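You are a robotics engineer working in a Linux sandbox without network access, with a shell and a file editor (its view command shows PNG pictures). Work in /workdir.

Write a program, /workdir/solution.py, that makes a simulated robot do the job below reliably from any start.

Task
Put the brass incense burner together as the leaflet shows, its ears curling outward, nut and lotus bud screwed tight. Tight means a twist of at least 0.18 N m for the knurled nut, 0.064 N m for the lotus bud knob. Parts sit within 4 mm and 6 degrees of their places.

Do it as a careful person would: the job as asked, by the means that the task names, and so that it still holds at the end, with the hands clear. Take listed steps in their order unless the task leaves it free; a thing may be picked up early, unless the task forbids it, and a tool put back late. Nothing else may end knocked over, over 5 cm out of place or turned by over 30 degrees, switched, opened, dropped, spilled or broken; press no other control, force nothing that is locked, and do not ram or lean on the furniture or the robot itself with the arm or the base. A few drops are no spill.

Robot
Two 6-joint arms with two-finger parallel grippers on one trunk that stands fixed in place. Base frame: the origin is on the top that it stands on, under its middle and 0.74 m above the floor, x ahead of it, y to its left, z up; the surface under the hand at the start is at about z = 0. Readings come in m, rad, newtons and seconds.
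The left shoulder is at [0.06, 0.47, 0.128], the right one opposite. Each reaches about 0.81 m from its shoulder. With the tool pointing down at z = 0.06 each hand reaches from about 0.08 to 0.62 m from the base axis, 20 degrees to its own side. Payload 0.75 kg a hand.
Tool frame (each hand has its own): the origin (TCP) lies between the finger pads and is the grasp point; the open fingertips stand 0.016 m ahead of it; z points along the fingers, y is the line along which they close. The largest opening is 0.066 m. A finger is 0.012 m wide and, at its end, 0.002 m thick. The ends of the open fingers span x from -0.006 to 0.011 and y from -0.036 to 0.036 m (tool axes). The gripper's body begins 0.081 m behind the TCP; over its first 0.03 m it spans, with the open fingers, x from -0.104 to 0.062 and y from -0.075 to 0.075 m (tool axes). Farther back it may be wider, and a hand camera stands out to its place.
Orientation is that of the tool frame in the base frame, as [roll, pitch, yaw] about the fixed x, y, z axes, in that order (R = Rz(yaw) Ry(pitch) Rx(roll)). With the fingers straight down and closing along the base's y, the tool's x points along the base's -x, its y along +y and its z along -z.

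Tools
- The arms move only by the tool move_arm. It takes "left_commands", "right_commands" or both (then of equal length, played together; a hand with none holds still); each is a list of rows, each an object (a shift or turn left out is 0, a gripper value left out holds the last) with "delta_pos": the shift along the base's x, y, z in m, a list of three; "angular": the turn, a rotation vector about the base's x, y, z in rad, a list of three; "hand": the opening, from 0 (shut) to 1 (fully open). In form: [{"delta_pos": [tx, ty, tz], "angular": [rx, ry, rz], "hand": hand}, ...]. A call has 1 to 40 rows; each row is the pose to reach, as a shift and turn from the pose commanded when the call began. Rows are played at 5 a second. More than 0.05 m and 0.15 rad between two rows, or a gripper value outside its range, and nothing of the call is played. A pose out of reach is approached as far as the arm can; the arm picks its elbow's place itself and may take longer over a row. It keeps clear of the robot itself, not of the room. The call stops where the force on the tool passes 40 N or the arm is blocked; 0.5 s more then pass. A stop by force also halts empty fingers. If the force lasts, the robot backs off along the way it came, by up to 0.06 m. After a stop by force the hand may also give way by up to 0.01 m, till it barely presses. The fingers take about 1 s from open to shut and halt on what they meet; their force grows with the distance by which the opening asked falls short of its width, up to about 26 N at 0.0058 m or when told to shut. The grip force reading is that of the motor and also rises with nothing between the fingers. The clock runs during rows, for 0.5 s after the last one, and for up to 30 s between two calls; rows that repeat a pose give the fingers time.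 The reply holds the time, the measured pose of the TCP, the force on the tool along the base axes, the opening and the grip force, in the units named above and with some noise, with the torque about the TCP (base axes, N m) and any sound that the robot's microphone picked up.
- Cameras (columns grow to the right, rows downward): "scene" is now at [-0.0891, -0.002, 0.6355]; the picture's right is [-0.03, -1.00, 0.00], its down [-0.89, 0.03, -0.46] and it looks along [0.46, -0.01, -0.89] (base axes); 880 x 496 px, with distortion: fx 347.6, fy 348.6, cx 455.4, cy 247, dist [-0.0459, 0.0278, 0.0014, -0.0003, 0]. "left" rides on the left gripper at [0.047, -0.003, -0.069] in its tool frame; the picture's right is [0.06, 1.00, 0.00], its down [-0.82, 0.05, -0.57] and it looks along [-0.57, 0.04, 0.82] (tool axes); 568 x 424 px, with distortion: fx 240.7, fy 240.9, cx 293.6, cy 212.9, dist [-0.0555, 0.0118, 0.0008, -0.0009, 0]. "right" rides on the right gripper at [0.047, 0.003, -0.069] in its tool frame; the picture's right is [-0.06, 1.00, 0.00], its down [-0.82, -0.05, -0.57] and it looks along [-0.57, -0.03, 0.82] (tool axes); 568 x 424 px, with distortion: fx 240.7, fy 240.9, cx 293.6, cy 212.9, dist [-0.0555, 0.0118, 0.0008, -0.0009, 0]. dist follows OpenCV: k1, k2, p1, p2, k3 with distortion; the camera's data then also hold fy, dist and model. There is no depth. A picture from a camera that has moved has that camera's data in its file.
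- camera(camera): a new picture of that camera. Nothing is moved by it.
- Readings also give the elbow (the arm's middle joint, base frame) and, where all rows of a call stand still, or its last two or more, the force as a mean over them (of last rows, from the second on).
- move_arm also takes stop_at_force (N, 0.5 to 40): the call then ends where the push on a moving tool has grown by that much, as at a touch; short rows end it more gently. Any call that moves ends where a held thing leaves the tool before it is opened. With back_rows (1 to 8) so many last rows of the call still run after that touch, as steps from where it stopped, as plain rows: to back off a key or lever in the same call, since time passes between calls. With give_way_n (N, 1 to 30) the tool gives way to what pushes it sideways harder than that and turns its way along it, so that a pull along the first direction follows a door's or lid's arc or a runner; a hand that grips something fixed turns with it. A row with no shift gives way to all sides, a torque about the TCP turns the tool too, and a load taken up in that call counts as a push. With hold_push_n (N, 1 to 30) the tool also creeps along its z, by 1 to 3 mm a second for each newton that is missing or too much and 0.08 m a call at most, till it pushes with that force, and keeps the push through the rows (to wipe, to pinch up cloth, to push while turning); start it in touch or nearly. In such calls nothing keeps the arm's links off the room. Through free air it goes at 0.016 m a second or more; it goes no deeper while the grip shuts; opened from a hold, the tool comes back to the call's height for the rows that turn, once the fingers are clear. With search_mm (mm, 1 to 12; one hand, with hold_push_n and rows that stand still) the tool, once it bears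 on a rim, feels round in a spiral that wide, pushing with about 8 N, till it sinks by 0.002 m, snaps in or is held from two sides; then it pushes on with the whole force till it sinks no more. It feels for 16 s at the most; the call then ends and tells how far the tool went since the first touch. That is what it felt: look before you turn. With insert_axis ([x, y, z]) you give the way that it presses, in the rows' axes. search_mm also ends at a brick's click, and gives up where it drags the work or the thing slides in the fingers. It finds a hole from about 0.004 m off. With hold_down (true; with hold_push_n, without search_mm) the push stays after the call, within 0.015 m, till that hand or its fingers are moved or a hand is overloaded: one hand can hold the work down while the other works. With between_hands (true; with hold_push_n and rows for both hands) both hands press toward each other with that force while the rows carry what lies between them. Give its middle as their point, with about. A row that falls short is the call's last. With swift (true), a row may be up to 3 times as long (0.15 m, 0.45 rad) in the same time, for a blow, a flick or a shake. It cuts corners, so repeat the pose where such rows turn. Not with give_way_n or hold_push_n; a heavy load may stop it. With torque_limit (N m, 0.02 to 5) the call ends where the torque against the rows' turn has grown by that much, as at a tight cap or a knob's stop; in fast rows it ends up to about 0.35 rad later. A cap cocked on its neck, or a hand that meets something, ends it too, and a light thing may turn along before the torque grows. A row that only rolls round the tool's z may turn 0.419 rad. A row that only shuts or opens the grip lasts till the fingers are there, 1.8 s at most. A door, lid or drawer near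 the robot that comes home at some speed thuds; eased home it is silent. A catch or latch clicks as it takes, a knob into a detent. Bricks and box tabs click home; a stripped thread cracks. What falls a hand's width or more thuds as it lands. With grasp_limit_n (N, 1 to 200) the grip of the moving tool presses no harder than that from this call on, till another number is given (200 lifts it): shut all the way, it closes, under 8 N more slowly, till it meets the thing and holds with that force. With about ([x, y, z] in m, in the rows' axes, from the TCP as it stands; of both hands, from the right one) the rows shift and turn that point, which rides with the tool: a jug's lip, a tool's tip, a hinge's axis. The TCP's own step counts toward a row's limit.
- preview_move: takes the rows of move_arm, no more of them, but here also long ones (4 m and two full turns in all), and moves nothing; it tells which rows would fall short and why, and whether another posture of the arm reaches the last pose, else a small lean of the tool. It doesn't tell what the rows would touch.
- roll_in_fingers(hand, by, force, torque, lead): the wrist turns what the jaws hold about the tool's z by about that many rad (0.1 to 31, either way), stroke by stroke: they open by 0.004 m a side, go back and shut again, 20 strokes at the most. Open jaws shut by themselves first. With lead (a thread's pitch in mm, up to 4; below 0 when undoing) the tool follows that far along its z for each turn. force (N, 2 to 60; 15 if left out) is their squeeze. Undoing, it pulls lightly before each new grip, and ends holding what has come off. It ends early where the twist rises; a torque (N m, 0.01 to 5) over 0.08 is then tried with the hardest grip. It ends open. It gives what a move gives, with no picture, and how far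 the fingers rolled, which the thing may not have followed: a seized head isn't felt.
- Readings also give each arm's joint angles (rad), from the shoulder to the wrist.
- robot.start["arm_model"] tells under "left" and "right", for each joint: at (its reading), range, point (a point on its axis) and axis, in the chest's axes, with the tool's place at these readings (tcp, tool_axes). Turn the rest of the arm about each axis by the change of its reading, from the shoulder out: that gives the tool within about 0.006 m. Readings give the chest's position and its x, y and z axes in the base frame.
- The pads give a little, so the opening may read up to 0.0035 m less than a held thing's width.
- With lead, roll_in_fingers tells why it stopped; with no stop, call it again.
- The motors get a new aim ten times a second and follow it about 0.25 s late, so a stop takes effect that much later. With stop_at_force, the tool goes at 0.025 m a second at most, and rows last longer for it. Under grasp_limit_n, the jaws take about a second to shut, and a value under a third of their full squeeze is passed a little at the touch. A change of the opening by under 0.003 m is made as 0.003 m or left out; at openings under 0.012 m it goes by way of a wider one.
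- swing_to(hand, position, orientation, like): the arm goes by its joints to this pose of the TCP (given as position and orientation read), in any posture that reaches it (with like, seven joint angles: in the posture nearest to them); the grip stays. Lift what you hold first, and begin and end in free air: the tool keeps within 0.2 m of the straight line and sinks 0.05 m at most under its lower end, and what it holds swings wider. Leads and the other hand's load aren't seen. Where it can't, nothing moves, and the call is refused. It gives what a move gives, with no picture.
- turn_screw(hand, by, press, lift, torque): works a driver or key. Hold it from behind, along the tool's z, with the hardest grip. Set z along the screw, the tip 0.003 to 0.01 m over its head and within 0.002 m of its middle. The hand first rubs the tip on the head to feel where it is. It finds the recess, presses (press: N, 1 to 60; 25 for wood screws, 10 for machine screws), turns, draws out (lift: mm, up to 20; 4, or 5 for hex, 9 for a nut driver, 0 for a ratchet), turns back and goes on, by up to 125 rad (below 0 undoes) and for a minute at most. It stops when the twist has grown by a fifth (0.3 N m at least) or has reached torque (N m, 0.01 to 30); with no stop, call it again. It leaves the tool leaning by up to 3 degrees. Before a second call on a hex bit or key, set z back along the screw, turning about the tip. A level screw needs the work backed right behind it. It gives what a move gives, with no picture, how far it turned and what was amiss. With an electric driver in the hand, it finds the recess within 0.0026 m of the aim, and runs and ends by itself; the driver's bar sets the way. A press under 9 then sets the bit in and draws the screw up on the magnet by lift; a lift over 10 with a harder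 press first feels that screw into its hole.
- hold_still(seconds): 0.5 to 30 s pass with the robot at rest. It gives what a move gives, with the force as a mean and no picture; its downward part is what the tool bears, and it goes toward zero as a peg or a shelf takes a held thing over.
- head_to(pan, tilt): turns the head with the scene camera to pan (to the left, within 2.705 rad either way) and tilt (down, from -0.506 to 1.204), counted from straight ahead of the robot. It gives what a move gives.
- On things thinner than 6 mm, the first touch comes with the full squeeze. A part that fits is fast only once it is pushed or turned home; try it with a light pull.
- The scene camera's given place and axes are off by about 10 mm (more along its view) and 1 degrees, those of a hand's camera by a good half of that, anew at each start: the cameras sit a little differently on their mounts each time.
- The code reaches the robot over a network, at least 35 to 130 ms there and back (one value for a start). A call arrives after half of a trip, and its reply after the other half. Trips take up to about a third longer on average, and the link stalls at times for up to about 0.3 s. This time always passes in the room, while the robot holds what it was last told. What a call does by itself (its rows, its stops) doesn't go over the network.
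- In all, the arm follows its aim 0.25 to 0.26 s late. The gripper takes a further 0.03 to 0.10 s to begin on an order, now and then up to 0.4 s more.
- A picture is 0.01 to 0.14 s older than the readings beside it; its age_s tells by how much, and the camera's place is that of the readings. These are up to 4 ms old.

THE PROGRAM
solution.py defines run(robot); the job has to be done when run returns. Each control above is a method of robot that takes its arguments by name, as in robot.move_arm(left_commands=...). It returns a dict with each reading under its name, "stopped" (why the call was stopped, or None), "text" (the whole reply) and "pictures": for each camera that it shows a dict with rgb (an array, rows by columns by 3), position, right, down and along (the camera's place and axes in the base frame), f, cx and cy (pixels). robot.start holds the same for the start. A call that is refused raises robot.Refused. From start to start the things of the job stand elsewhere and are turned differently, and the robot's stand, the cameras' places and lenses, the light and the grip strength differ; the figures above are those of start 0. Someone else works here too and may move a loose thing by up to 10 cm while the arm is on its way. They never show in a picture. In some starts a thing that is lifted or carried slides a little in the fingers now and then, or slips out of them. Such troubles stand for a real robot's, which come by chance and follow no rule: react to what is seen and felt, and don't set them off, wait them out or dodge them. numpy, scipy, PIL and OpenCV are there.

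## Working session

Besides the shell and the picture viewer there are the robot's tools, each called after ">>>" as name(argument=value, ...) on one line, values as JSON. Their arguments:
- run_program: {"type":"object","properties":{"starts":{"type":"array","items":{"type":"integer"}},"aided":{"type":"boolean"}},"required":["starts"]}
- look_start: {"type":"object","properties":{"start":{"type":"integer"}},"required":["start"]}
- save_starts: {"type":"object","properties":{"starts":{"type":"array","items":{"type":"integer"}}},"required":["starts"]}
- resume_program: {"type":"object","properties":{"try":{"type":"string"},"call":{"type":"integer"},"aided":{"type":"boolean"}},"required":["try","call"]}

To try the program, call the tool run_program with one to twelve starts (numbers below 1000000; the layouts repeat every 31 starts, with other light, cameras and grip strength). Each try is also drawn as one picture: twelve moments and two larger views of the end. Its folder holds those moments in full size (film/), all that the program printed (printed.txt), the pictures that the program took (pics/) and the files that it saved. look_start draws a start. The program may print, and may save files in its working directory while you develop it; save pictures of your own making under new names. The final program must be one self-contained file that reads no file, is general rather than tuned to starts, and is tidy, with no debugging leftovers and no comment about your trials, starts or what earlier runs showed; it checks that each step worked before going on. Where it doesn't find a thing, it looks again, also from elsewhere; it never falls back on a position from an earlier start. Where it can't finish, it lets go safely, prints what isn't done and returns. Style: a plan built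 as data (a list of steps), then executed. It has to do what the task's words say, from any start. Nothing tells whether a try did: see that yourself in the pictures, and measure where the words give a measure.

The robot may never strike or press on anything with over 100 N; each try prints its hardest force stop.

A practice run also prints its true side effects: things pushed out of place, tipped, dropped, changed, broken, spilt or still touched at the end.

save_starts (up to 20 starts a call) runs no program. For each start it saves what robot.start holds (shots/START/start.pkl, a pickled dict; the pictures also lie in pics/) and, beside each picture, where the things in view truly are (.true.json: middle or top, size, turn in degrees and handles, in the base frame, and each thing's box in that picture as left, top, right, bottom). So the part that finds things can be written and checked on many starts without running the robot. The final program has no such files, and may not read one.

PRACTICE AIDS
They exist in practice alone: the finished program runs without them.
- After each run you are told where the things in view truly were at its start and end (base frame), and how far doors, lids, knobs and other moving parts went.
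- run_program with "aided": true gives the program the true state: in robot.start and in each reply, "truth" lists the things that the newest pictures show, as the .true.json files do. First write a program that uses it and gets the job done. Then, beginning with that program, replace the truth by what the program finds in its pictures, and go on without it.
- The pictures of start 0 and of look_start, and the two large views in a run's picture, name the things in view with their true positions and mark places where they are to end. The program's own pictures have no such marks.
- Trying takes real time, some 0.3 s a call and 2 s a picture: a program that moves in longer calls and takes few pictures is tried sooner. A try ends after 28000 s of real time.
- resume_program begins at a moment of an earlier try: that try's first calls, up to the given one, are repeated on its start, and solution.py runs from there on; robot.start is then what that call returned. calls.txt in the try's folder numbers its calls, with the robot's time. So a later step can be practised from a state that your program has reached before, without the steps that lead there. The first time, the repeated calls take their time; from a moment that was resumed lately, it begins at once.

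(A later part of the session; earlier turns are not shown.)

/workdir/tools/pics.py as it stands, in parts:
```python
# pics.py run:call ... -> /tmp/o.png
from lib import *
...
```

View /workdir/runs/032_start151/film.png

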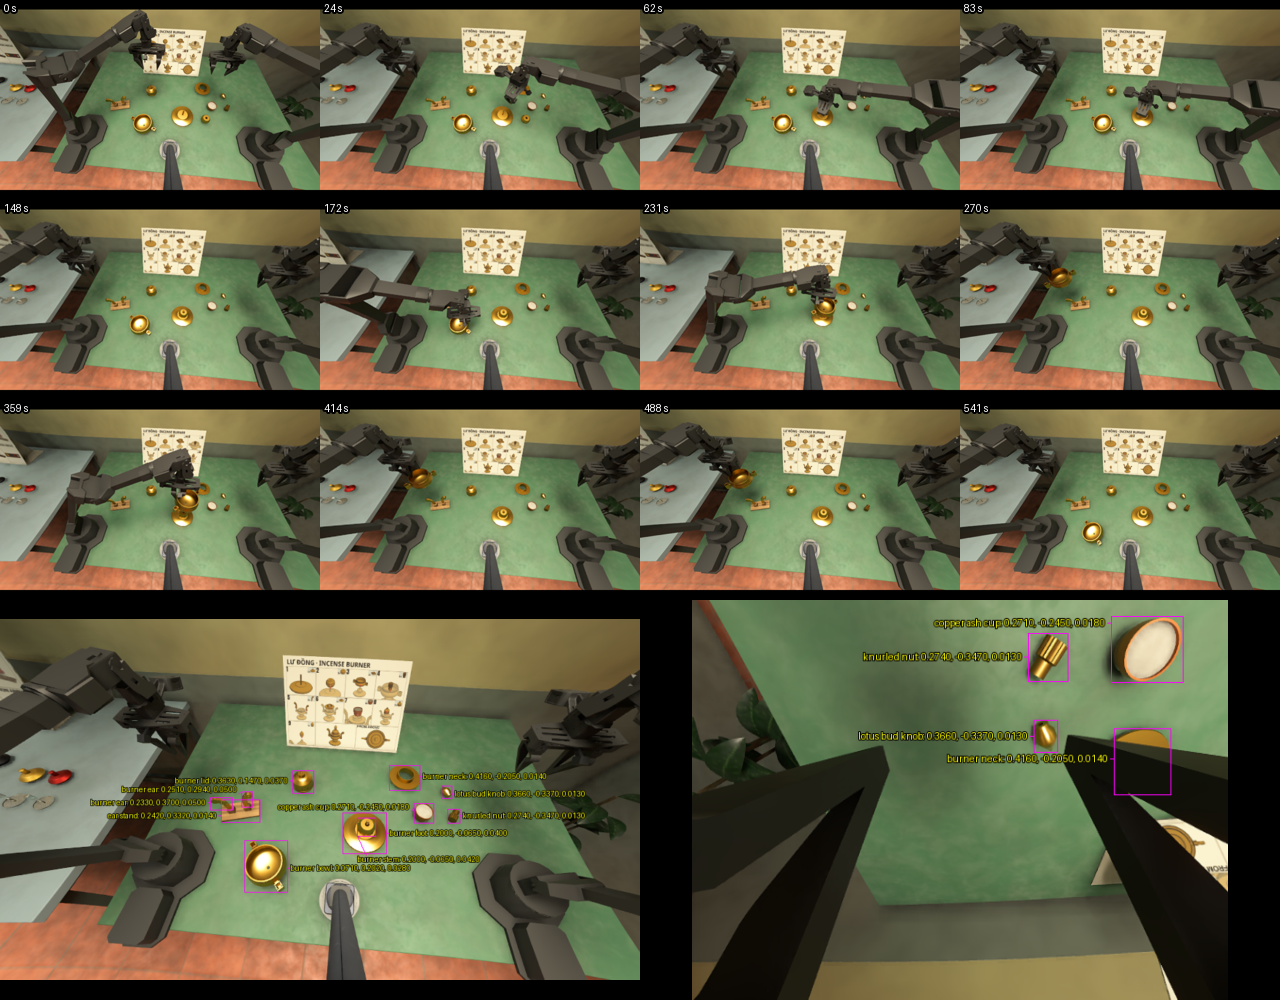

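```bash
cd /workdir; cat src/j_world.py
```

```text
# ---------------------------------------------------------------- seeing where things are

LARGE_TO_SMALL = ("foot", "bowl", "stand", "neck", "lid", "cup", "stem", "nut", "bud")
FAINT_FIT, GOOD_FIT, SURE_FIT = 0.15, 0.25, 0.35
PARKING = {"left": np.array([0.28, 0.42, 0.24]), "right": np.array([0.28, -0.42, 0.24])}


class World:
    """The arms and the things, and the looking that keeps track of them."""

    def __init__(self, robot):
        self.robot, self.belief = robot, Belief()
        self.arms = [Arm(robot, side, self.belief) for side in ARM_BASES]
        self.things = {name: Thing(self.belief, name) for name in (*LARGE_TO_SMALL, "first ear", "second ear")}
        for name, local in zip(("first ear", "second ear"), IN_STAND):
            self.things[name].put(self.things["stand"], local, spread([0.6, 0.6, 0.3], 1.5))
        self.head, self.working_arm = robot.start["head pan, tilt"], self.arms[0]
        self.look_alikes = [self.things["nut"], self.things["bud"]]
        self.scene_mount, self.table, self.leaflet, self.missing = None, None, np.zeros((0, 4)), []

    def known(self):
        return [thing for thing in self.things.values() if thing.root.local is not None]

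    def columns(self, things):
        solids = [STAND_IN_BLOCKS.at(thing.frame) if thing.name == "stand" else thing.solid for thing in things]
        return [column for solid in solids for column in columns_of(solid)]

    def obstacles(self, *without):
        """Columns for all that stands on the table: those of everything else, and those of the burner."""
        things = [thing for thing in self.known() if thing not in without and not thing.grip]
        burner = [thing for thing in things if thing.root.name == "foot"]
        loose = [thing for thing in things if thing not in burner]
        return [*ROBOT_COLUMNS, *self.leaflet, *self.columns(loose)], self.columns(burner)

    def inset(self, points):
        """How far points lie inside the table's edges."""
        return -(points[..., :2] @ self.table[:, :2].T + self.table[:, 2]).max(-1)

    def planner(self, thing):
        return Planner(self.arms, thing, *self.obstacles(thing), SPOTS[self.inset(SPOTS) > 0.08])

    def other(self, arm):
        return self.arms[arm is self.arms[0]]

    def in_way_of(self, arm):
        loose, burner = self.obstacles()
        return loose + burner + ([] if self.is_parked(self.other(arm)) else arm_columns(self.other(arm)))

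    def travel(self, arm, goal, opening=None):
        arm.follow(route(arm, goal, opening or arm.width, self.in_way_of(arm)), opening)

    def is_parked(self, arm):
        return np.linalg.norm(arm.frame[:3, 3] - PARKING[arm.side]) < 0.05

    def park(self, arm):
        spot = PARKING[arm.side]
        if not self.is_parked(arm):
            keep = arm.load and shifted(arm.frame, spot - arm.frame[:3, 3])
            self.travel(arm, keep if keep is not None and np.isfinite(posture_cost(arm.backward(keep))) else tool_at(spot, 0))

    # ------------------------------------------------------------ close looks

    def calibrate(self, arm):
        """Finds how the hand's camera sits, from where it sees its own fingers."""
        view = arm.view("robot")
        fit = Fit(view, FingerOutline(arm.width), arm.frame, spread(6, 0.5)).run()
        if fit.quality > 0.3:
            departure, noise = fit.evidence()
            point = arm.frame[:3, 3]
            self.belief.update(arm.slope(point) - arm.camera.slope(point), departure, noise + spread(0.4, 0.5))
        return fit.quality > 0.3

    def neighbours(self, thing, riders=False):
        near = [other.solid for other in self.known() if other is not thing and not (riders and other.root is thing)
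                and (other.grip or np.linalg.norm((other.middle - thing.middle)[:2]) < 0.11)]
        return sum(near[1:], near[0]) if near else None

    def sight_line(self, arm, thing):
        """How all errors show in the thing's pose as this hand's camera sees it."""
        return thing.slope(thing.middle) - arm.camera.slope(thing.middle)

    def fit(self, arm, view, thing):
        """Fits a thing where it is expected; one that is held and fits badly may have swung round between the pads."""
        loose, others = thing.own_slope(thing.middle), self.neighbours(thing)
        covariance = 1.5 * self.belief.doubt(self.sight_line(arm, thing)) + loose @ thing.freedom @ loose.T + spread(1, 1)
        fit = Fit(view, thing.shape, thing.frame, covariance, others).run()
        if thing.grip and fit.quality < SURE_FIT:
            angles = np.radians(np.outer([13, -13], range(1, 4 if thing.kind.round else 6))).ravel()
            swings = [turned(thing.local, [0, angle, 0], 7 * MM * UP) for angle in angles]
            swung = max((Fit(view, thing.shape, thing.ground @ local, covariance, others).run(4) for local in swings),
                        key=lambda other: other.merit)
            if swung.quality > max(SURE_FIT, fit.quality + 0.12):
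                thing.put(thing.parent, inverse(thing.ground) @ swung.expected, thing.freedom)
                return swung
        return fit

    def evidence(self, thing, fit):
        """A fit's departure and its noise; the model's own faults show most in distance, and in a small part's tilt."""
        departure, noise = fit.evidence()
        sight = np.r_[thing.middle - fit.view.eye, 0, 0, 0]
        size = np.linalg.norm(thing.shape.corners - thing.shape.middle, axis=1).max()
        return departure + thing.kind.swell * sight, noise + spread(0.25, 0.04 / size) + thing.kind.haze ** 2 * np.outer(sight, sight)

    def learn(self, arm, thing, fit):
        """Takes in a fit; one that surprises means that the thing has moved, or that the fit is wrong."""
        slope = self.sight_line(arm, thing)
        departure, noise = self.evidence(thing, fit)
        surprise = self.belief.surprise(slope, departure, noise)
        if surprise > 20:
            carried_off = not thing.grip and np.linalg.norm(fit.departure(fit.frame)[:3]) > 0.015
            if carried_off or fit.quality < SURE_FIT:
                return False
            self.belief.loosen(thing.slot, thing.freedom * min(surprise / 60, 1))
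            if not thing.grip:
                arm.unsettle(0.9)
        self.belief.update(slope, departure, noise)
        return True

    def look(self, arm, *things, stuff="parts", least=GOOD_FIT):
        """Fits these things in a new picture of the hand's camera. Returns those that were seen."""
        view, seen = arm.view(stuff), []
        for thing in things:
            left, right = (fingers(hand.width).at(hand.frame) for hand in self.arms)
            view.frame, view.screen = arm.camera.frame, left + right
            fit = self.fit(arm, view, thing)
            if fit.quality > least and fit.count > 25 and self.learn(arm, thing, fit):
                seen.append(thing)
        return seen

    def lose(self, thing):
        """Notes a thing as one to look for, and returns the trouble to raise."""
        if thing not in self.missing:
            self.missing.append(thing)
            thing.hollows += [(thing.parent, thing.local)] if isinstance(thing.parent, Thing) else []
        return Trouble(f"the {thing.name} is not where it was")

    def see(self, arm, *things, least=GOOD_FIT):
        seen = self.look(arm, *things, least=least)
        for thing in things:
            if thing not in seen:
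                raise self.lose(thing.root)

    def shows(self, arm, tool, things):
        """How many edge points of these things the hand's camera would see from a pose."""
        view = View(self.robot.start["pictures"][arm.side], tool @ arm.camera.local)
        screen = fingers(arm.width).at(tool)
        screen = screen + arm.load.shape.at(tool @ arm.load.local) if arm.load else screen
        points = np.concatenate([thing.solid.edges(view.eye, 5 * MM)[0] for thing in things])
        return (view.is_open(view.pixels(points)) * (screen.last_hit(points, unit(view.eye - points)) < 0)).sum()

    def go_to_see(self, point, arms=None, across=0 * UP):
        """Brings a hand over a point, so that a given direction runs across its picture. Returns its arm."""
        tools = np.array([tool_at(point, yaw, pitch) @ pose([-0.03, 0, -0.085])
                          for yaw in np.arange(12) * np.pi / 6 for pitch in (-0.3, 0, 0.3, 0.6)])
        loose, burner = self.obstacles()
        costs = []
        for arm in arms or self.arms:
            postures = arm.backward(tools)
            room = arm_clearance(arm, postures, FULL_OPENING, loose + burner)
            costs.append(posture_cost(postures) + tight_cost(room - 0.015) + 3 * (tools[:, :3, 0] @ across) ** 2
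                         + 100 * bool(arm.load) + 0.5 * (arm is not self.working_arm))
        if not np.isfinite(costs).any():
            raise Trouble("no hand gets there to look")
        k, best = np.unravel_index(np.argmin(costs), np.shape(costs))
        arm = self.take_turn((arms or self.arms)[k])
        self.travel(arm, tools[best], None if arm.load else FULL_OPENING)
        return arm

    def post_watcher(self, worker, frame):
        """Brings the free hand to where its camera sees a place along the worker's line of closing. Returns its arm."""
        arm = self.other(worker)
        yaw, distance, slant, askance = (grid.ravel() for grid in np.meshgrid(
            np.arange(24) * np.pi / 12, (0.19, 0.22, 0.25, 0.28), (0.45, 0.6), (-0.4, 0, 0.4)))
        sights = (about(2, yaw) @ about(1, slant))[:, :, 0]
        axes = about(2, yaw + askance) @ about(1, np.pi / 2 + slant + 0.22)
        tools = pose(frame[:3, 3] - sights * distance[:, None] - axes @ arm.mount[:3, 3], axes)
        postures = arm.backward(tools)
        costs = (posture_cost(postures) + tight_cost(arm_clearance(arm, postures, FULL_OPENING, self.in_way_of(arm)) - 0.01)
                 + 8 * (sights @ np.cross(worker.frame[:3, 1], UP)) ** 2 + 12 * np.maximum(sights @ frame[:3, 0] - 0.4, 0)
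                 + 25 * distance + slant + abs(askance))
        if arm.load or not np.isfinite(costs).any():
            return None
        self.travel(arm, tools[costs.argmin()], FULL_OPENING)
        return arm

    def take_turn(self, arm):
        """Only one arm works over the table at a time."""
        self.park(self.other(arm))
        self.working_arm = arm
        return arm

    def inspect(self, thing):
        """Tells from close by which way a part lies, and whether it is that part or its look-alike."""
        arm = self.go_to_see(thing.middle)
        view, middle, fits = arm.view(), thing.middle, []
        covariance = 1.5 * self.belief.doubt(self.sight_line(arm, thing)) + spread([5, 5, 1], [1, 1, 25])
        alike = [other for other in self.look_alikes if other.parent is None] if thing in self.look_alikes else [thing]
        for other in alike:
            for rest in (*other.kind.rests, *other.kind.fallen):
                for yaw in other.kind.yaws(rest, 4):
                    frame = pose(rotation=about(2, yaw + heading(thing.frame @ inverse(rest)))) @ rest
                    frame = shifted(frame, (middle - place(frame, other.shape.middle)) * [1, 1, 0])
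                    fit = Fit(view, other.shape, frame, covariance, self.neighbours(thing)).run(4, np.radians([-30, 0, 30]))
                    fits.append((fit.merit + 1.5 * view.contrast(other.shape, fit.frame) + 0.05 * (other is thing), fit, other))
        _, fit, other = max(fits, key=lambda found: found[0])
        if fit.quality < FAINT_FIT:
            raise self.lose(thing)
        if other is not thing:
            thing.lay(other.frame, 5, 30)
        fit.expected = turned(fit.expected, fit.departure(fit.frame)[5] * UP, place(fit.expected, other.shape.middle))
        other.lay(fit.expected, 5, 10)
        other.inspected = True
        self.learn(arm, other, fit)
        if other is not thing:
            raise Trouble(f"the {other.name} was taken for the {thing.name}")

    def find_sockets(self):
        """The bowl may have turned unseen: its round body tells nothing of that, so the sockets are sought all round."""
        bowl = self.things["bowl"]
        arm = self.go_to_see(bowl.middle + 0.07 * UP, across=bowl.frame[:3, 0])
        self.see(arm, bowl)
        view, basin = arm.view(), BASIN.at(bowl.frame)
        fits = [Fit(view, SOCKETS, frame, spread(0.5, [0.3, 0.3, 4]), basin)
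                for frame in bowl.frame @ pose(rotation=about(2, np.radians(np.arange(-90, 90, 6))))]
        for fit in fits:
            fit.settle(fit.frame, fit.edges(fit.frame), (6, 4, 3, 2))
        fit = max(fits, key=lambda other: other.quality)
        if fit.quality < GOOD_FIT:
            raise self.lose(bowl.root)
        bowl.root.local = turned(bowl.root.local, heading(inverse(bowl.frame) @ fit.frame) * UP, bowl.middle)
        self.belief.loosen(bowl.root.slot, spread(0, [0, 0, 2]))
        self.see(arm, bowl)

    def look_in_hollows(self, thing):
        """Tells whether a thing that slipped out has dropped into a seat."""
        while thing.hollows:
            support, local = thing.hollows.pop()
            frame, spot = thing.frame, support.frame @ local
            arm = self.go_to_see(place(spot, thing.shape.middle) + 0.03 * UP, across=spot[:3, 0] * (not thing.kind.round))
            self.look(arm, support)
            thing.put(support, local, spread(1, 2))
            if self.fit(arm, arm.view(), thing).quality > SURE_FIT and self.look(arm, thing):
                thing.seated = thing.on_burner
                return True
            thing.lay(frame, 5, 30)
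        return False

    # ------------------------------------------------------------ surveys of the table

    def scene_view(self, pan=0.0):
        """A picture of the head's camera, whose place is corrected by the robot's own base plates."""
        if pan:
            self.robot.head_to(pan=self.head[0] + pan, tilt=min(self.head[1], 1.2))
        picture = self.robot.camera(camera="scene")["pictures"]["scene"]
        if pan:
            self.robot.head_to(pan=self.head[0], tilt=min(self.head[1], 1.2))
        frame = camera_pose(picture)
        if self.scene_mount is None:
            others = sum((TURRET.at(base) for base in ARM_BASES.values()), Shape(box(-60, 0, 60, 61, 62)))
            fit = Fit(View(picture, stuff="robot"), LANDMARKS, np.eye(4), spread([10, 10, 16], 0.9), others).run()
            self.scene_mount = inverse(frame) @ inverse(fit.frame) @ frame
        return View(picture, frame @ self.scene_mount)

    def viewpoints(self):
        for arm in self.arms:
            self.park(arm)
        for pan in (0, 0.5, -0.5):
            yield self.scene_view(pan)
        for x, y in ((0.3, 0.1), (0.3, -0.1), (0.12, 0.2), (0.12, -0.2), (0.35, 0.3), (0.35, -0.3)):
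            yield self.go_to_see(np.array([x, y, 0.17])).view()

    def note_leaflet(self, middle, back, half):
        along = np.outer(np.linspace(-half + 0.02, half - 0.02, 9), [-back[1], back[0]])
        self.leaflet = [(*point, radius, top) for behind, radius, top in ((0.035, 0.04, 0.13), (0.09, 0.065, 0.27))
                        for point in middle + behind * back + along]

    def note_gone(self, survey):
        """A thing has gone where the bare table shows in its place."""
        for thing in self.known():
            if thing.parent is None and survey.bare_share(thing.shape, thing.frame) > 0.75:
                self.lose(thing)

    def survey(self, view):
        """What a view shows on the table besides the things whose places are known."""
        survey = Survey(view)
        if self.table is None:
            self.table = survey.table_edges()
        if survey.leaflet and not len(self.leaflet):
            self.note_leaflet(*survey.leaflet)
        for thing in self.known():
            if thing.root not in self.missing:
                survey.explain(thing.shape, thing.frame)
        return survey

    def take_stock(self):
        self.note_gone(Survey(self.scene_view()))
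        self.find()

    def find(self):
        """Looks over the table, from one place after another, until all that is missing is found."""
        for view in self.viewpoints() if self.missing else ():
            survey = self.survey(view)
            self.missing = [thing for thing in self.missing if not (self.pick_out(survey, thing) or self.look_in_hollows(thing))]
            if not self.missing:
                return
        if self.missing:
            raise Trouble(f"the {self.missing[0].name} is not to be seen")

    def pick_out(self, survey, thing):
        riders = [other for other in self.things.values() if other is not thing and other.root is thing]
        if thing.local is None:
            thing.local, first = np.eye(4), True
        else:
            first = False
        shape = sum((other.shape.at(inverse(thing.frame) @ other.frame) for other in riders), thing.shape)
        kind = KINDS["bowl"] if self.things["bowl"] in riders else thing.kind
        rests, fallen = (thing.kind.rests[:1], []) if first or riders else (thing.kind.rests, thing.kind.fallen)
        found = [(score - 0.08 * odd, frame, odd) for odd, ways in enumerate((rests, fallen)) for rest in ways
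                 for score, frame in survey.candidates(shape, rest, kind.yaws(rest, 16 if kind.round else 48))]
        score, frame, odd = max(found, key=lambda match: match[0], default=(0, None, 0))
        if score < 0.6:
            thing.local = None if first else thing.local
            return False
        survey.explain(shape, frame)
        if riders and not first and (frame[:3, 0] @ thing.frame[:3, 0]) < 0:
            frame = frame @ HALF_TURN
        unmoved = not first and np.linalg.norm(place(frame, thing.shape.middle) - thing.middle) < 0.01
        if unmoved:
            # The fault lay with the hand that missed it, or it lies otherwise than it seems to.
            self.working_arm.unsettle(0.8, first=0)
        thing.lay(frame, 4, 10)
        thing.hollows.clear()
        thing.inspected, thing.seated = len(thing.kind.rests) == 1 and not (odd or unmoved), False
        return True
```

```bash
cd /workdir; cut -c1-110 runs/032_start151/calls.txt | sed -n 120,200p; ls runs/032_start151/pics | grep png | tr '\n' ' '
```

```text
120 231.0 s move_arm
121 231.1 s camera
122 232.9 s move_arm
123 235.3 s move_arm
124 236.2 s swing_to
125 237.1 s move_arm
126 238.1 s move_arm
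127 238.9 s swing_to
128 244.0 s move_arm
129 244.1 s camera
130 257.3 s move_arm
131 257.4 s camera
132 259.3 s move_arm
133 261.8 s move_arm
134 262.6 s swing_to
135 263.6 s move_arm
136 264.6 s move_arm
137 265.4 s swing_to
138 270.1 s move_arm
139 270.2 s camera
140 281.6 s move_arm
141 281.7 s camera
142 283.5 s move_arm
143 285.9 s move_arm
144 286.7 s swing_to
145 287.7 s move_arm
146 288.7 s move_arm
147 289.5 s swing_to
148 294.3 s move_arm
149 294.4 s camera
150 310.0 s move_arm
151 310.1 s camera
152 311.9 s move_arm
153 313.1 s move_arm
154 314.3 s move_arm
155 315.3 s move_arm
156 316.3 s move_arm
157 317.3 s move_arm
158 318.3 s move_arm
159 319.5 s move_arm
160 320.7 s move_arm
161 322.3 s move_arm
162 322.4 s camera
163 323.0 s camera
164 331.2 s move_arm
165 331.3 s camera
166 333.0 s move_arm
167 333.0 s camera
168 334.5 s move_arm
169 334.6 s camera
170 336.4 s move_arm
171 336.5 s camera
172 338.3 s move_arm
173 340.1 s move_arm
174 340.2 s camera
175 352.8 s move_arm
176 352.9 s camera
177 354.6 s move_arm
178 357.0 s move_arm
179 357.8 s swing_to
180 358.8 s move_arm
181 359.8 s move_arm
182 360.6 s swing_to
183 365.4 s move_arm
184 365.5 s camera
185 377.8 s move_arm
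186 377.8 s camera
187 379.5 s move_arm
188 381.9 s move_arm
189 382.7 s swing_to
190 383.7 s move_arm
191 384.7 s move_arm
192 385.5 s swing_to
193 390.2 s move_arm
194 390.3 s camera
195 401.9 s move_arm
196 402.0 s camera
197 403.7 s move_arm
198 406.1 s move_arm
199 406.9 s swing_to
200 407.9 s move_arm
000_left.png 000_right.png 000_scene.png 002_left.png 004_left.png 007_right.png 009_right.png 010_scene.png 013_left.png 017_right.png 018_scene.png 020_right.png 022_right.png 025_right.png 027_right.png 031_right.png 034_right.png 037_right.png 043_right.png 066_right.png 067_scene.png 073_left.png 075_left.png 077_left.png 080_left.png 084_left.png 099_scene.png 100_scene.png 103_left.png 105_left.png 107_left.png 109_left.png 123_scene.png 124_scene.png 126_left.png 129_left.png 131_left.png 133_left.png 135_left.png 141_left.png 144_left.png 153_scene.png 156_left.png 164_scene.png 166_left.png 175_scene.png 178_left.png 189_left.png 190_scene.png 192_left.png 194_left.png 196_left.png 198_left.png 202_left.png 204_left.png 213_scene.png 215_left.png 224_scene.png 226_left.png 235_scene.png 237_left.png 250_left.png 251_scene.png 253_left.png 255_left.png 257_left.png 259_left.png 265_left.png 268_left.png 276_scene.png 278_left.png 287_left.png 298_left.png 
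```

View /workdir/runs/032_start148/film.png

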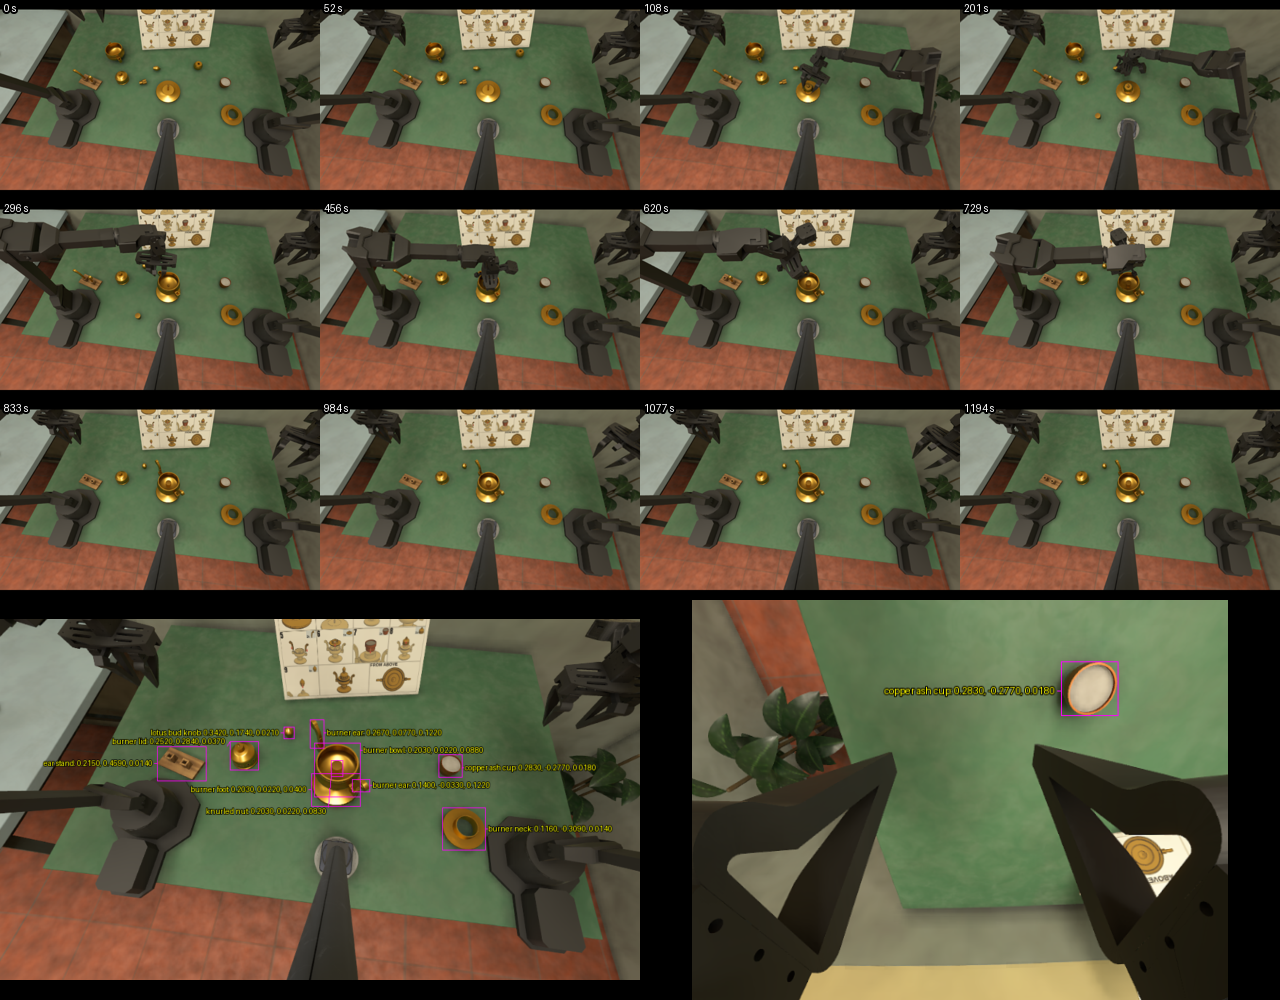

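View /workdir/runs/032_start147/film.png

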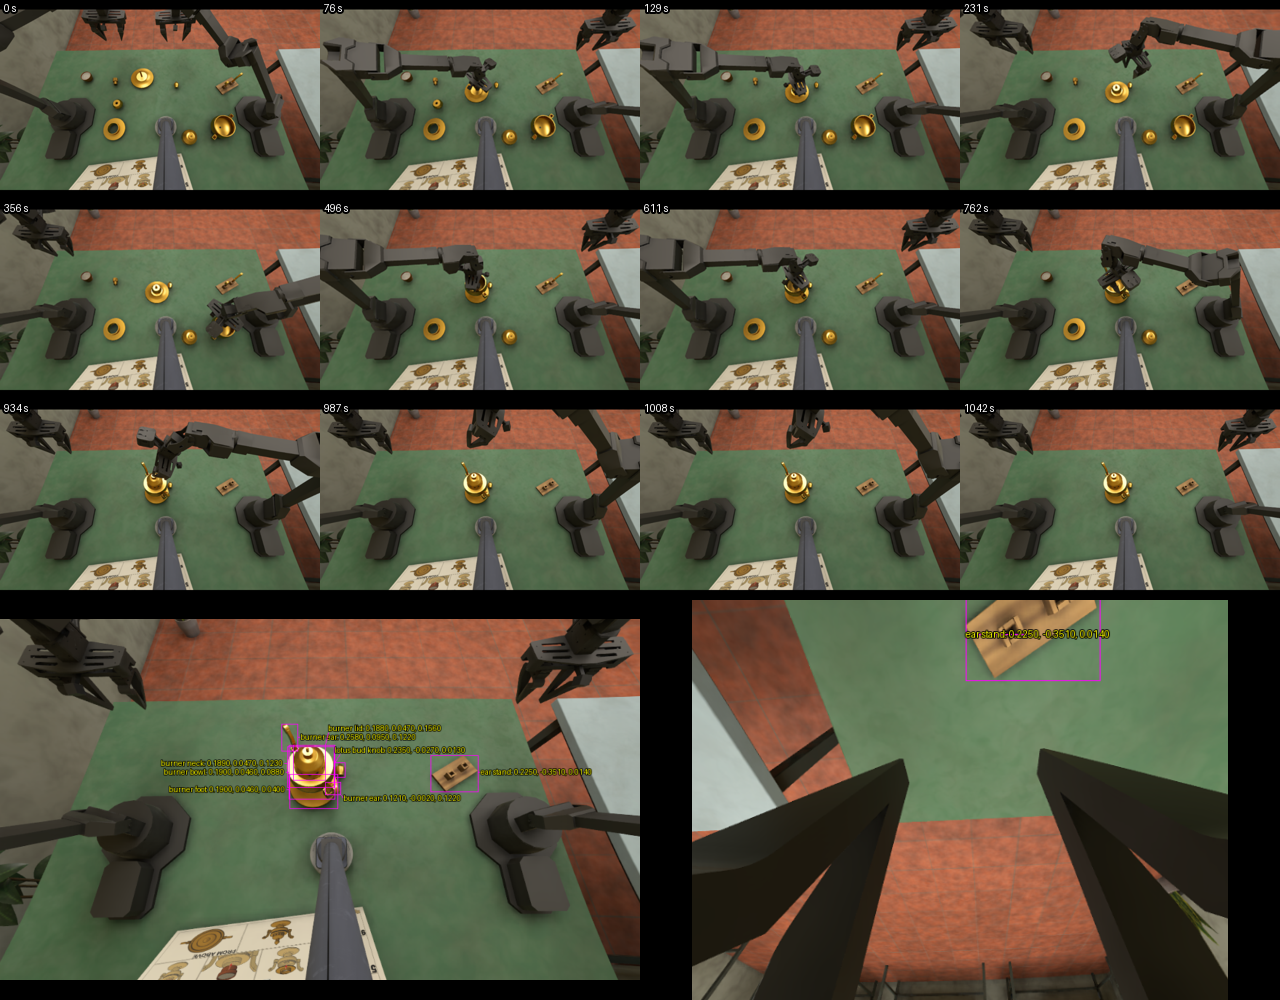

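```bash
cd /workdir; cat > tools/tp.py <<'E'
# tp.py rundir name ... -> /tmp/o.png (pictures of a tidy run)
import sys,cv2,numpy as np,glob
d=glob.glob('/workdir/runs/'+sys.argv[1]+'*')[0]; ims=[]
for n in sys.argv[2:]:
    f=glob.glob(d+'/pics/%03d_*.png'%int(n))[0]; im=cv2.imread(f)
    im=im if 'scene' in f else im[::-1,::-1]
    im=cv2.resize(im,(480,358)).copy(); cv2.putText(im,f.split('/')[-1][:-4],(5,20),0,.6,(255,255,255),2); ims.append(im)
while len(ims)%3: ims.append(ims[0]*0)
cv2.imwrite('/tmp/o.png',np.vstack([np.hstack(ims[i:i+3]) for i in range(0,len(ims),3)]))
E
python tools/tp.py 032_start151 129 131 133 135 141 144 156 166 202; cp /tmp/o.png /tmp/o1.png; ls runs/032_start148/pics | grep png | tr '\n' ' ' | cut -c1500-; echo; ls runs/032_start147/pics | grep png | tr '\n' ' '; cat tools/devrig.py; cat /tmp/t3.py
```

```text
34_left.png 436_left.png 438_left.png 441_left.png 445_left.png 446_left.png 449_left.png 454_left.png 455_right.png 458_left.png 459_right.png 469_left.png 470_right.png 481_left.png 482_right.png 488_right.png 490_scene.png 493_right.png 495_right.png 497_right.png 499_right.png 504_right.png 506_right.png 509_right.png 512_right.png 531_scene.png 533_right.png 538_right.png 543_right.png 560_scene.png 562_right.png 575_right.png 584_scene.png 585_scene.png 587_right.png 589_right.png 591_right.png 593_right.png 598_right.png 600_right.png 604_right.png 609_right.png 628_scene.png 630_right.png 633_right.png 638_right.png 648_right.png 664_scene.png 666_right.png 679_right.png 688_scene.png 689_scene.png 691_right.png 693_right.png 695_right.png 700_right.png 708_right.png 710_right.png 718_scene.png 720_right.png 723_right.png 728_right.png 743_scene.png 745_right.png 758_right.png 767_scene.png 768_scene.png 770_right.png 772_right.png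 774_right.png 776_right.png 

000_left.png 000_right.png 000_scene.png 002_left.png 004_left.png 006_right.png 034_left.png 035_left.png 037_right.png 041_right.png 042_scene.png 045_left.png 049_right.png 053_left.png 055_left.png 058_left.png 060_left.png 068_left.png 069_scene.png 071_left.png 074_left.png 076_left.png 078_left.png 082_left.png 085_left.png 088_left.png 091_left.png 111_left.png 112_scene.png 114_left.png 120_right.png 123_right.png 125_right.png 127_right.png 131_right.png 146_scene.png 147_scene.png 149_right.png 158_scene.png 167_scene.png 176_scene.png 185_scene.png 194_scene.png 202_scene.png 210_scene.png 218_scene.png 219_scene.png 221_right.png 223_right.png 225_right.png 228_right.png 231_right.png 235_right.png 238_right.png 242_right.png 254_right.png 255_scene.png 258_left.png 260_left.png 262_left.png 264_left.png 267_left.png 271_left.png 273_left.png 285_left.png 286_scene.png 288_left.png 290_left.png 292_left.png 294_left.png 297_left.png 299_left.png 302_left.png 312_left.png 325_left.png 334_left.png 345_left.png 354_left.png 361_left.png 367_left.png 375_left.png 387_left.png 397_left.png 407_left.png 408_left.png 409_left.png 410_scene.png 413_right.png 415_right.png 417_right.png 422_right.png 426_right.png 427_right.png 429_right.png 434_right.png 435_left.png 440_right.png 441_left.png 449_right.png 450_left.png 457_right.png 458_left.png 463_left.png 467_right.png 468_right.png 469_right.png 470_scene.png 472_right.png 474_right.png 476_right.png 478_right.png 482_right.png 483_right.png 486_right.png 491_right.png 492_left.png 496_right.png 497_left.png 504_right.png 505_left.png 510_left.png 512_scene.png 516_left.png 518_left.png 520_left.png 522_left.png 536_scene.png 537_scene.png 539_left.png 541_left.png 543_left.png 545_left.png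 547_left.png 550_left.png 552_left.png 555_left.png 560_left.png 569_left.png 570_scene.png 572_left.png 574_left.png 576_left.png 578_left.png 581_left.png 583_left.png 587_left.png 589_left.png 600_left.png 601_scene.png 604_right.png 606_right.png 608_right.png 610_right.png 613_right.png 615_right.png 618_right.png 620_right.png 632_right.png 633_scene.png 641_scene.png 649_scene.png 657_scene.png 665_scene.png 673_scene.png 681_scene.png 689_scene.png 697_scene.png 705_scene.png 
# ---- dev only
import pickle as _pk, time as _time, traceback as _tb, copy as _cp
np.set_printoptions(precision=1, suppress=True, linewidth=220)
class Recorder:
    def __init__(s, robot):
        s._r = robot; s.start = robot.start; s.Refused = robot.Refused; s.log = [('start', None, robot.start)]; s.truth = {}; s.notes = []; s.states = {}; s.t = 0; s.held = set()
        s._note(robot.start)
    def _note(s, r):
        s.t = r.get('t', s.t); ears = []
        for o in r.get('truth', []):
            n = o['name'].split()[-1].replace('knob', 'bud')
            if n == 'ear': ears.append(o)
            else:
                old = s.truth.get(n); s.truth[n] = o
                if old and n not in s.held and np.linalg.norm(np.subtract(old['centre'], o['centre'])) > .012: say('JUMP', n, old['centre'], o['centre'], 'tilt', o['tilt'])
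        if ears: s.truth['ears'] = ears
    def __getattr__(s, name):
        f = getattr(s._r, name)
        def call(**k):
            r = f(**k); s._note(r)
            q = dict(r)
            if q.get('pictures'): q['pictures'] = {c: dict(p, rgb=None, png=cv2.imencode('.jpg', p['rgb'][..., ::-1], [cv2.IMWRITE_JPEG_QUALITY, 97, cv2.IMWRITE_JPEG_SAMPLING_FACTOR, cv2.IMWRITE_JPEG_SAMPLING_FACTOR_444])[1]) for c, p in q['pictures'].items()}
            s.log.append((name, k, q))
            odd = [l for l in r['text'].split('\n') if ':' not in l or l.split(':')[0].strip() in ('heard', 'stopped', 'note')]
            if name != 'camera' and (r.get('stopped') or odd): say('!!', name, r.get('stopped'), odd)
            return r
        return call
    def save(s): _pk.dump(dict(log=s.log, notes=s.notes, states=s.states), open('log.pkl', 'wb')); print('\n' * 3 + ' ' * 2000)
REC = None
def say(*a): print('[%d %.0fs]' % (len(REC.log) - 1, REC.t), *a)
def true_of(th):
    if 'ear' in th.name: return min(REC.truth.get('ears', []), key=lambda o: np.linalg.norm(o['centre'] - th.middle), default=None)
    return REC.truth.get(th.name)
def true_err(th):
    o = true_of(th)
    return '' if o is None else 'err %s tilt %d' % ((th.middle - o['centre']) * 1e3, o['tilt'])
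def dump(w):
    ref = lambda p: None if p is None else getattr(p, 'name', None) or p.side
    return _cp.deepcopy(dict(P=w.belief.covariance, leaflet=w.leaflet, table=w.table, scene=w.scene_mount, head=w.head, alikes=[t.name for t in w.look_alikes],
        things={n: (ref(t.parent), t.local, t.inspected, t.grip and vars(t.grip), t.seated) for n, t in w.things.items()},
        arms=[({k: v for k, v in vars(a).items() if isinstance(v, (np.ndarray, float))}, a.camera.local) for a in w.arms]))
def restore(robot, S):
    w = Work(robot); w.belief.covariance, w.leaflet, w.scene_mount, w.head = S['P'], S['leaflet'], S['scene'], S['head']
    w.table = S.get('table', np.array([[1., 0, -.5]]))
    by = {**w.things, **{a.side: a for a in w.arms}, None: None}
    for n, (p, l, i, g, *z) in S['things'].items():
        w.things[n].seated = bool(z and z[0])
        t = w.things[n]; t.parent, t.local, t.inspected, t.grip = by[p], l, i, g and Grip(**g)
        if g: t.parent.load = t
    for a, (d, c) in zip(w.arms, S['arms']): vars(a).update(d); a.camera.local = c
    return w
def mark(w, tag): REC.states[tag] = (len(REC.log) - 1, dump(w)); say('== mark', tag)
def _wrap(cls, name, before=None, after=None):
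    f = getattr(cls, name)
    def g(self, *a, **k):
        if before: before(self, *a, **k)
        r = f(self, *a, **k)
        if after: after(r, self, *a, **k)
        return r
    setattr(cls, name, g)
def _fit(fit, w, arm, view, th, **k):
    d, N = w.evidence(th, fit); s = w.belief.surprise(w.sight_line(arm, th), d, N)
    REC.notes.append(dict(call=len(REC.log) - 1, name=th.name, cam=view.frame, tool=arm.frame, width=arm.width, expected=fit.expected, frame=fit.frame, q=fit.quality, n=fit.count, s=s, prior=np.linalg.inv(fit.belief),
                          hands=[(a.width, a.frame) for a in w.arms], held=bool(th.grip), world={t.name: t.frame for t in w.known()}, grips=[t.name for t in w.known() if t.grip], noise=N, d=d))
    dd = fit.departure(fit.frame)
    say('   fit %s %s q %.2f n %d s %.0f' % (arm.side[0], th.name, fit.quality, fit.count, s), dd[:3] * 1e3, np.degrees(dd[3:]))
def _look(seen, w, arm, *things, **k):
    if REC.truth and things: say('      ', ' | '.join('%s %s' % (t.name, true_err(t)) for t in things))
def trace():
    _wrap(World, 'fit', after=_fit); _wrap(World, 'look', after=_look)
    _wrap(Work, 'take', before=lambda w, th, m: say('TAKE', th.name, m.arm.side, 'pitch %.0f' % np.degrees(np.arcsin(-(m.start @ m.grip.frame)[2, 0])), 'cost %.1f' % m.cost, 'final' if m.final else 'relay'))
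    _wrap(Work, 'attach', before=lambda w, arm, th, g, h: say('  gripped width %.1f' % (arm.width * 1e3), 'off', (inverse(arm.frame) @ th.frame @ h)[:3, 3] * 1e3))
    _wrap(Work, 'attach', after=lambda r, w, a, th, *x: setattr(REC, 'held', {th.name}))
    _wrap(Work, 'slide', before=lambda w, th, m: say('SLIDE', m.arm.side, m.start[:2, 3] * 1e3, m.end[:2, 3] * 1e3, 'pitch %.0f' % np.degrees(np.arcsin(-(m.start @ m.grip.frame)[2, 0])), 'cost %.1f' % m.cost), after=lambda r, w, th, m: say('slid', th.middle * 1e3, true_err(th)))
    _wrap(World, 'post_watcher', after=lambda r, w, a, f: say('WATCHER', r and (inverse(f) @ r.camera.frame)[:3, 3] * 1e3))
    _wrap(Work, 'set_down', before=lambda w, th, f, *a: say('SET DOWN', th.name, f[:3, 3] * 1e3))
    _wrap(Work, 'fit_in', before=lambda w, st, m: say('FIT IN', st.part))
    _wrap(Work, 'lower', after=lambda r, w, arm, aim, h, lo, *a, **k: say('  lower from %.1f to %.1f: at %.1f' % (h * 1e3, lo * 1e3, r * 1e3), 'side', (arm.frame - aim)[:2, 3] * 1e3, 'F', np.array(arm.reply[arm.side + '_wrist_force'])))
    _wrap(Work, 'feel_tip', after=lambda r, w, a, s, aim: say('  felt', true_err(a.load), '|', true_err(s)))
    _wrap(World, 'inspect', after=lambda r, w, th: say('inspected', th.name, true_err(th), 'yaw %.0f' % np.degrees(heading(th.frame @ pose(rotation=about(2, np.pi / 2))) - np.pi / 2), (true_of(th) or {}).get('yaw')))
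    _wrap(World, 'pick_out', after=lambda r, w, sv, t: say('found', r, t.name, r and true_err(t)))
    _wrap(World, 'find_sockets', before=lambda w: say('SOCKETS from %.1f' % np.degrees(heading(w.things['bowl'].frame))), after=lambda r, w: say('SOCKETS to %.1f' % np.degrees(heading(w.things['bowl'].frame)), REC.truth.get('bowl', {}).get('yaw')))
    _wrap(World, 'look_in_hollows', after=lambda r, w, t: say('HOLLOW', t.name, r))
    _wrap(World, 'lose', before=lambda w, t: say('LOSE', t.name, _tb.extract_stack()[-3].name))
    _wrap(Work, 'back_out', before=lambda w: say('BACK OUT'))
    _wrap(Trouble, '__init__', before=lambda e, *a: say('TROUBLE', *a, [f.name for f in _tb.extract_stack()[-8:-2] if f.name != 'g']))
    _wrap(Work, 'fit_in', before=lambda w, st, m: mark(w, 'in ' + st.part))
    _wrap(Work, 'tighten', before=lambda w, a, st, *x: mark(w, 'tighten ' + st.part))
    _wrap(World, 'calibrate', after=lambda r, w, a: say('mount', a.side, r, (a.camera.local - a.mount)[:3, 3] * 1e3))
    _wrap(Arm, 'twist', after=lambda r, a, to, *x, **k: say('  twist', k, r, 'roll %.3f cmd %.3f' % (a.reading[5], a.backward(a.command)[5]), 'z %.1f' % (a.frame[2, 3] * 1e3), 'F', np.array(a.reply[a.side + '_wrist_force']), 'Tz %.2f' % (a.read_tool[:3, 2] @ a.reply[a.side + '_wrist_torque']), 'w %.1f' % (a.width * 1e3)))
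    _wrap(Work, 'regrip', after=lambda r, w, a, st, *x: say('  regrip', 'h %.1f' % (w.things[st.part].local[2, 3] * 1e3), 'in hand', (inverse(a.frame) @ w.things[st.part].frame)[:3, 3] * 1e3, 'w %.1f' % (a.width * 1e3), {n: (REC.truth[n]['centre'][2], REC.truth[n]['yaw']) for n in (st.part, *st.marks, 'foot') if n in REC.truth}))
def rig(robot, resume=None):
    global REC
    REC = Recorder(robot); trace()
    if resume:
        import glob
        D = _pk.load(open(sorted(glob.glob('/workdir/runs/%s*/log.pkl' % resume[0]))[0], 'rb'))
        REC.start = dict(D['log'][0][2], **{k: v for k, v in robot.start.items() if k != 'pictures'}); REC.log[0] = ('start', None, REC.start)
        return restore(REC, D['states'][resume[1]][1])
    return Work(REC)
def steps(w, first=0, last=99):
    try:
        for act, step in PLAN[first:last]:
            mark(w, act.__name__ + ' ' + step.part)
            try: w.perform(getattr(Work, act.__name__), step)
            except Trouble:
                if act.__name__ not in ('set_out', 'clear_away'): raise
        say('ALL DONE')
    except Trouble: say('GIVEN UP')
    except Exception: say('CRASH', _tb.format_exc()[-900:])
    REC.save()
    try: w.missing.clear(); w.perform(Work.finish, None); REC.camera(camera='scene')
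    except Exception: say('FINISH FAILED', _tb.format_exc()[-600:])
    REC.save()
def run(robot):
    steps(rig(robot))
```

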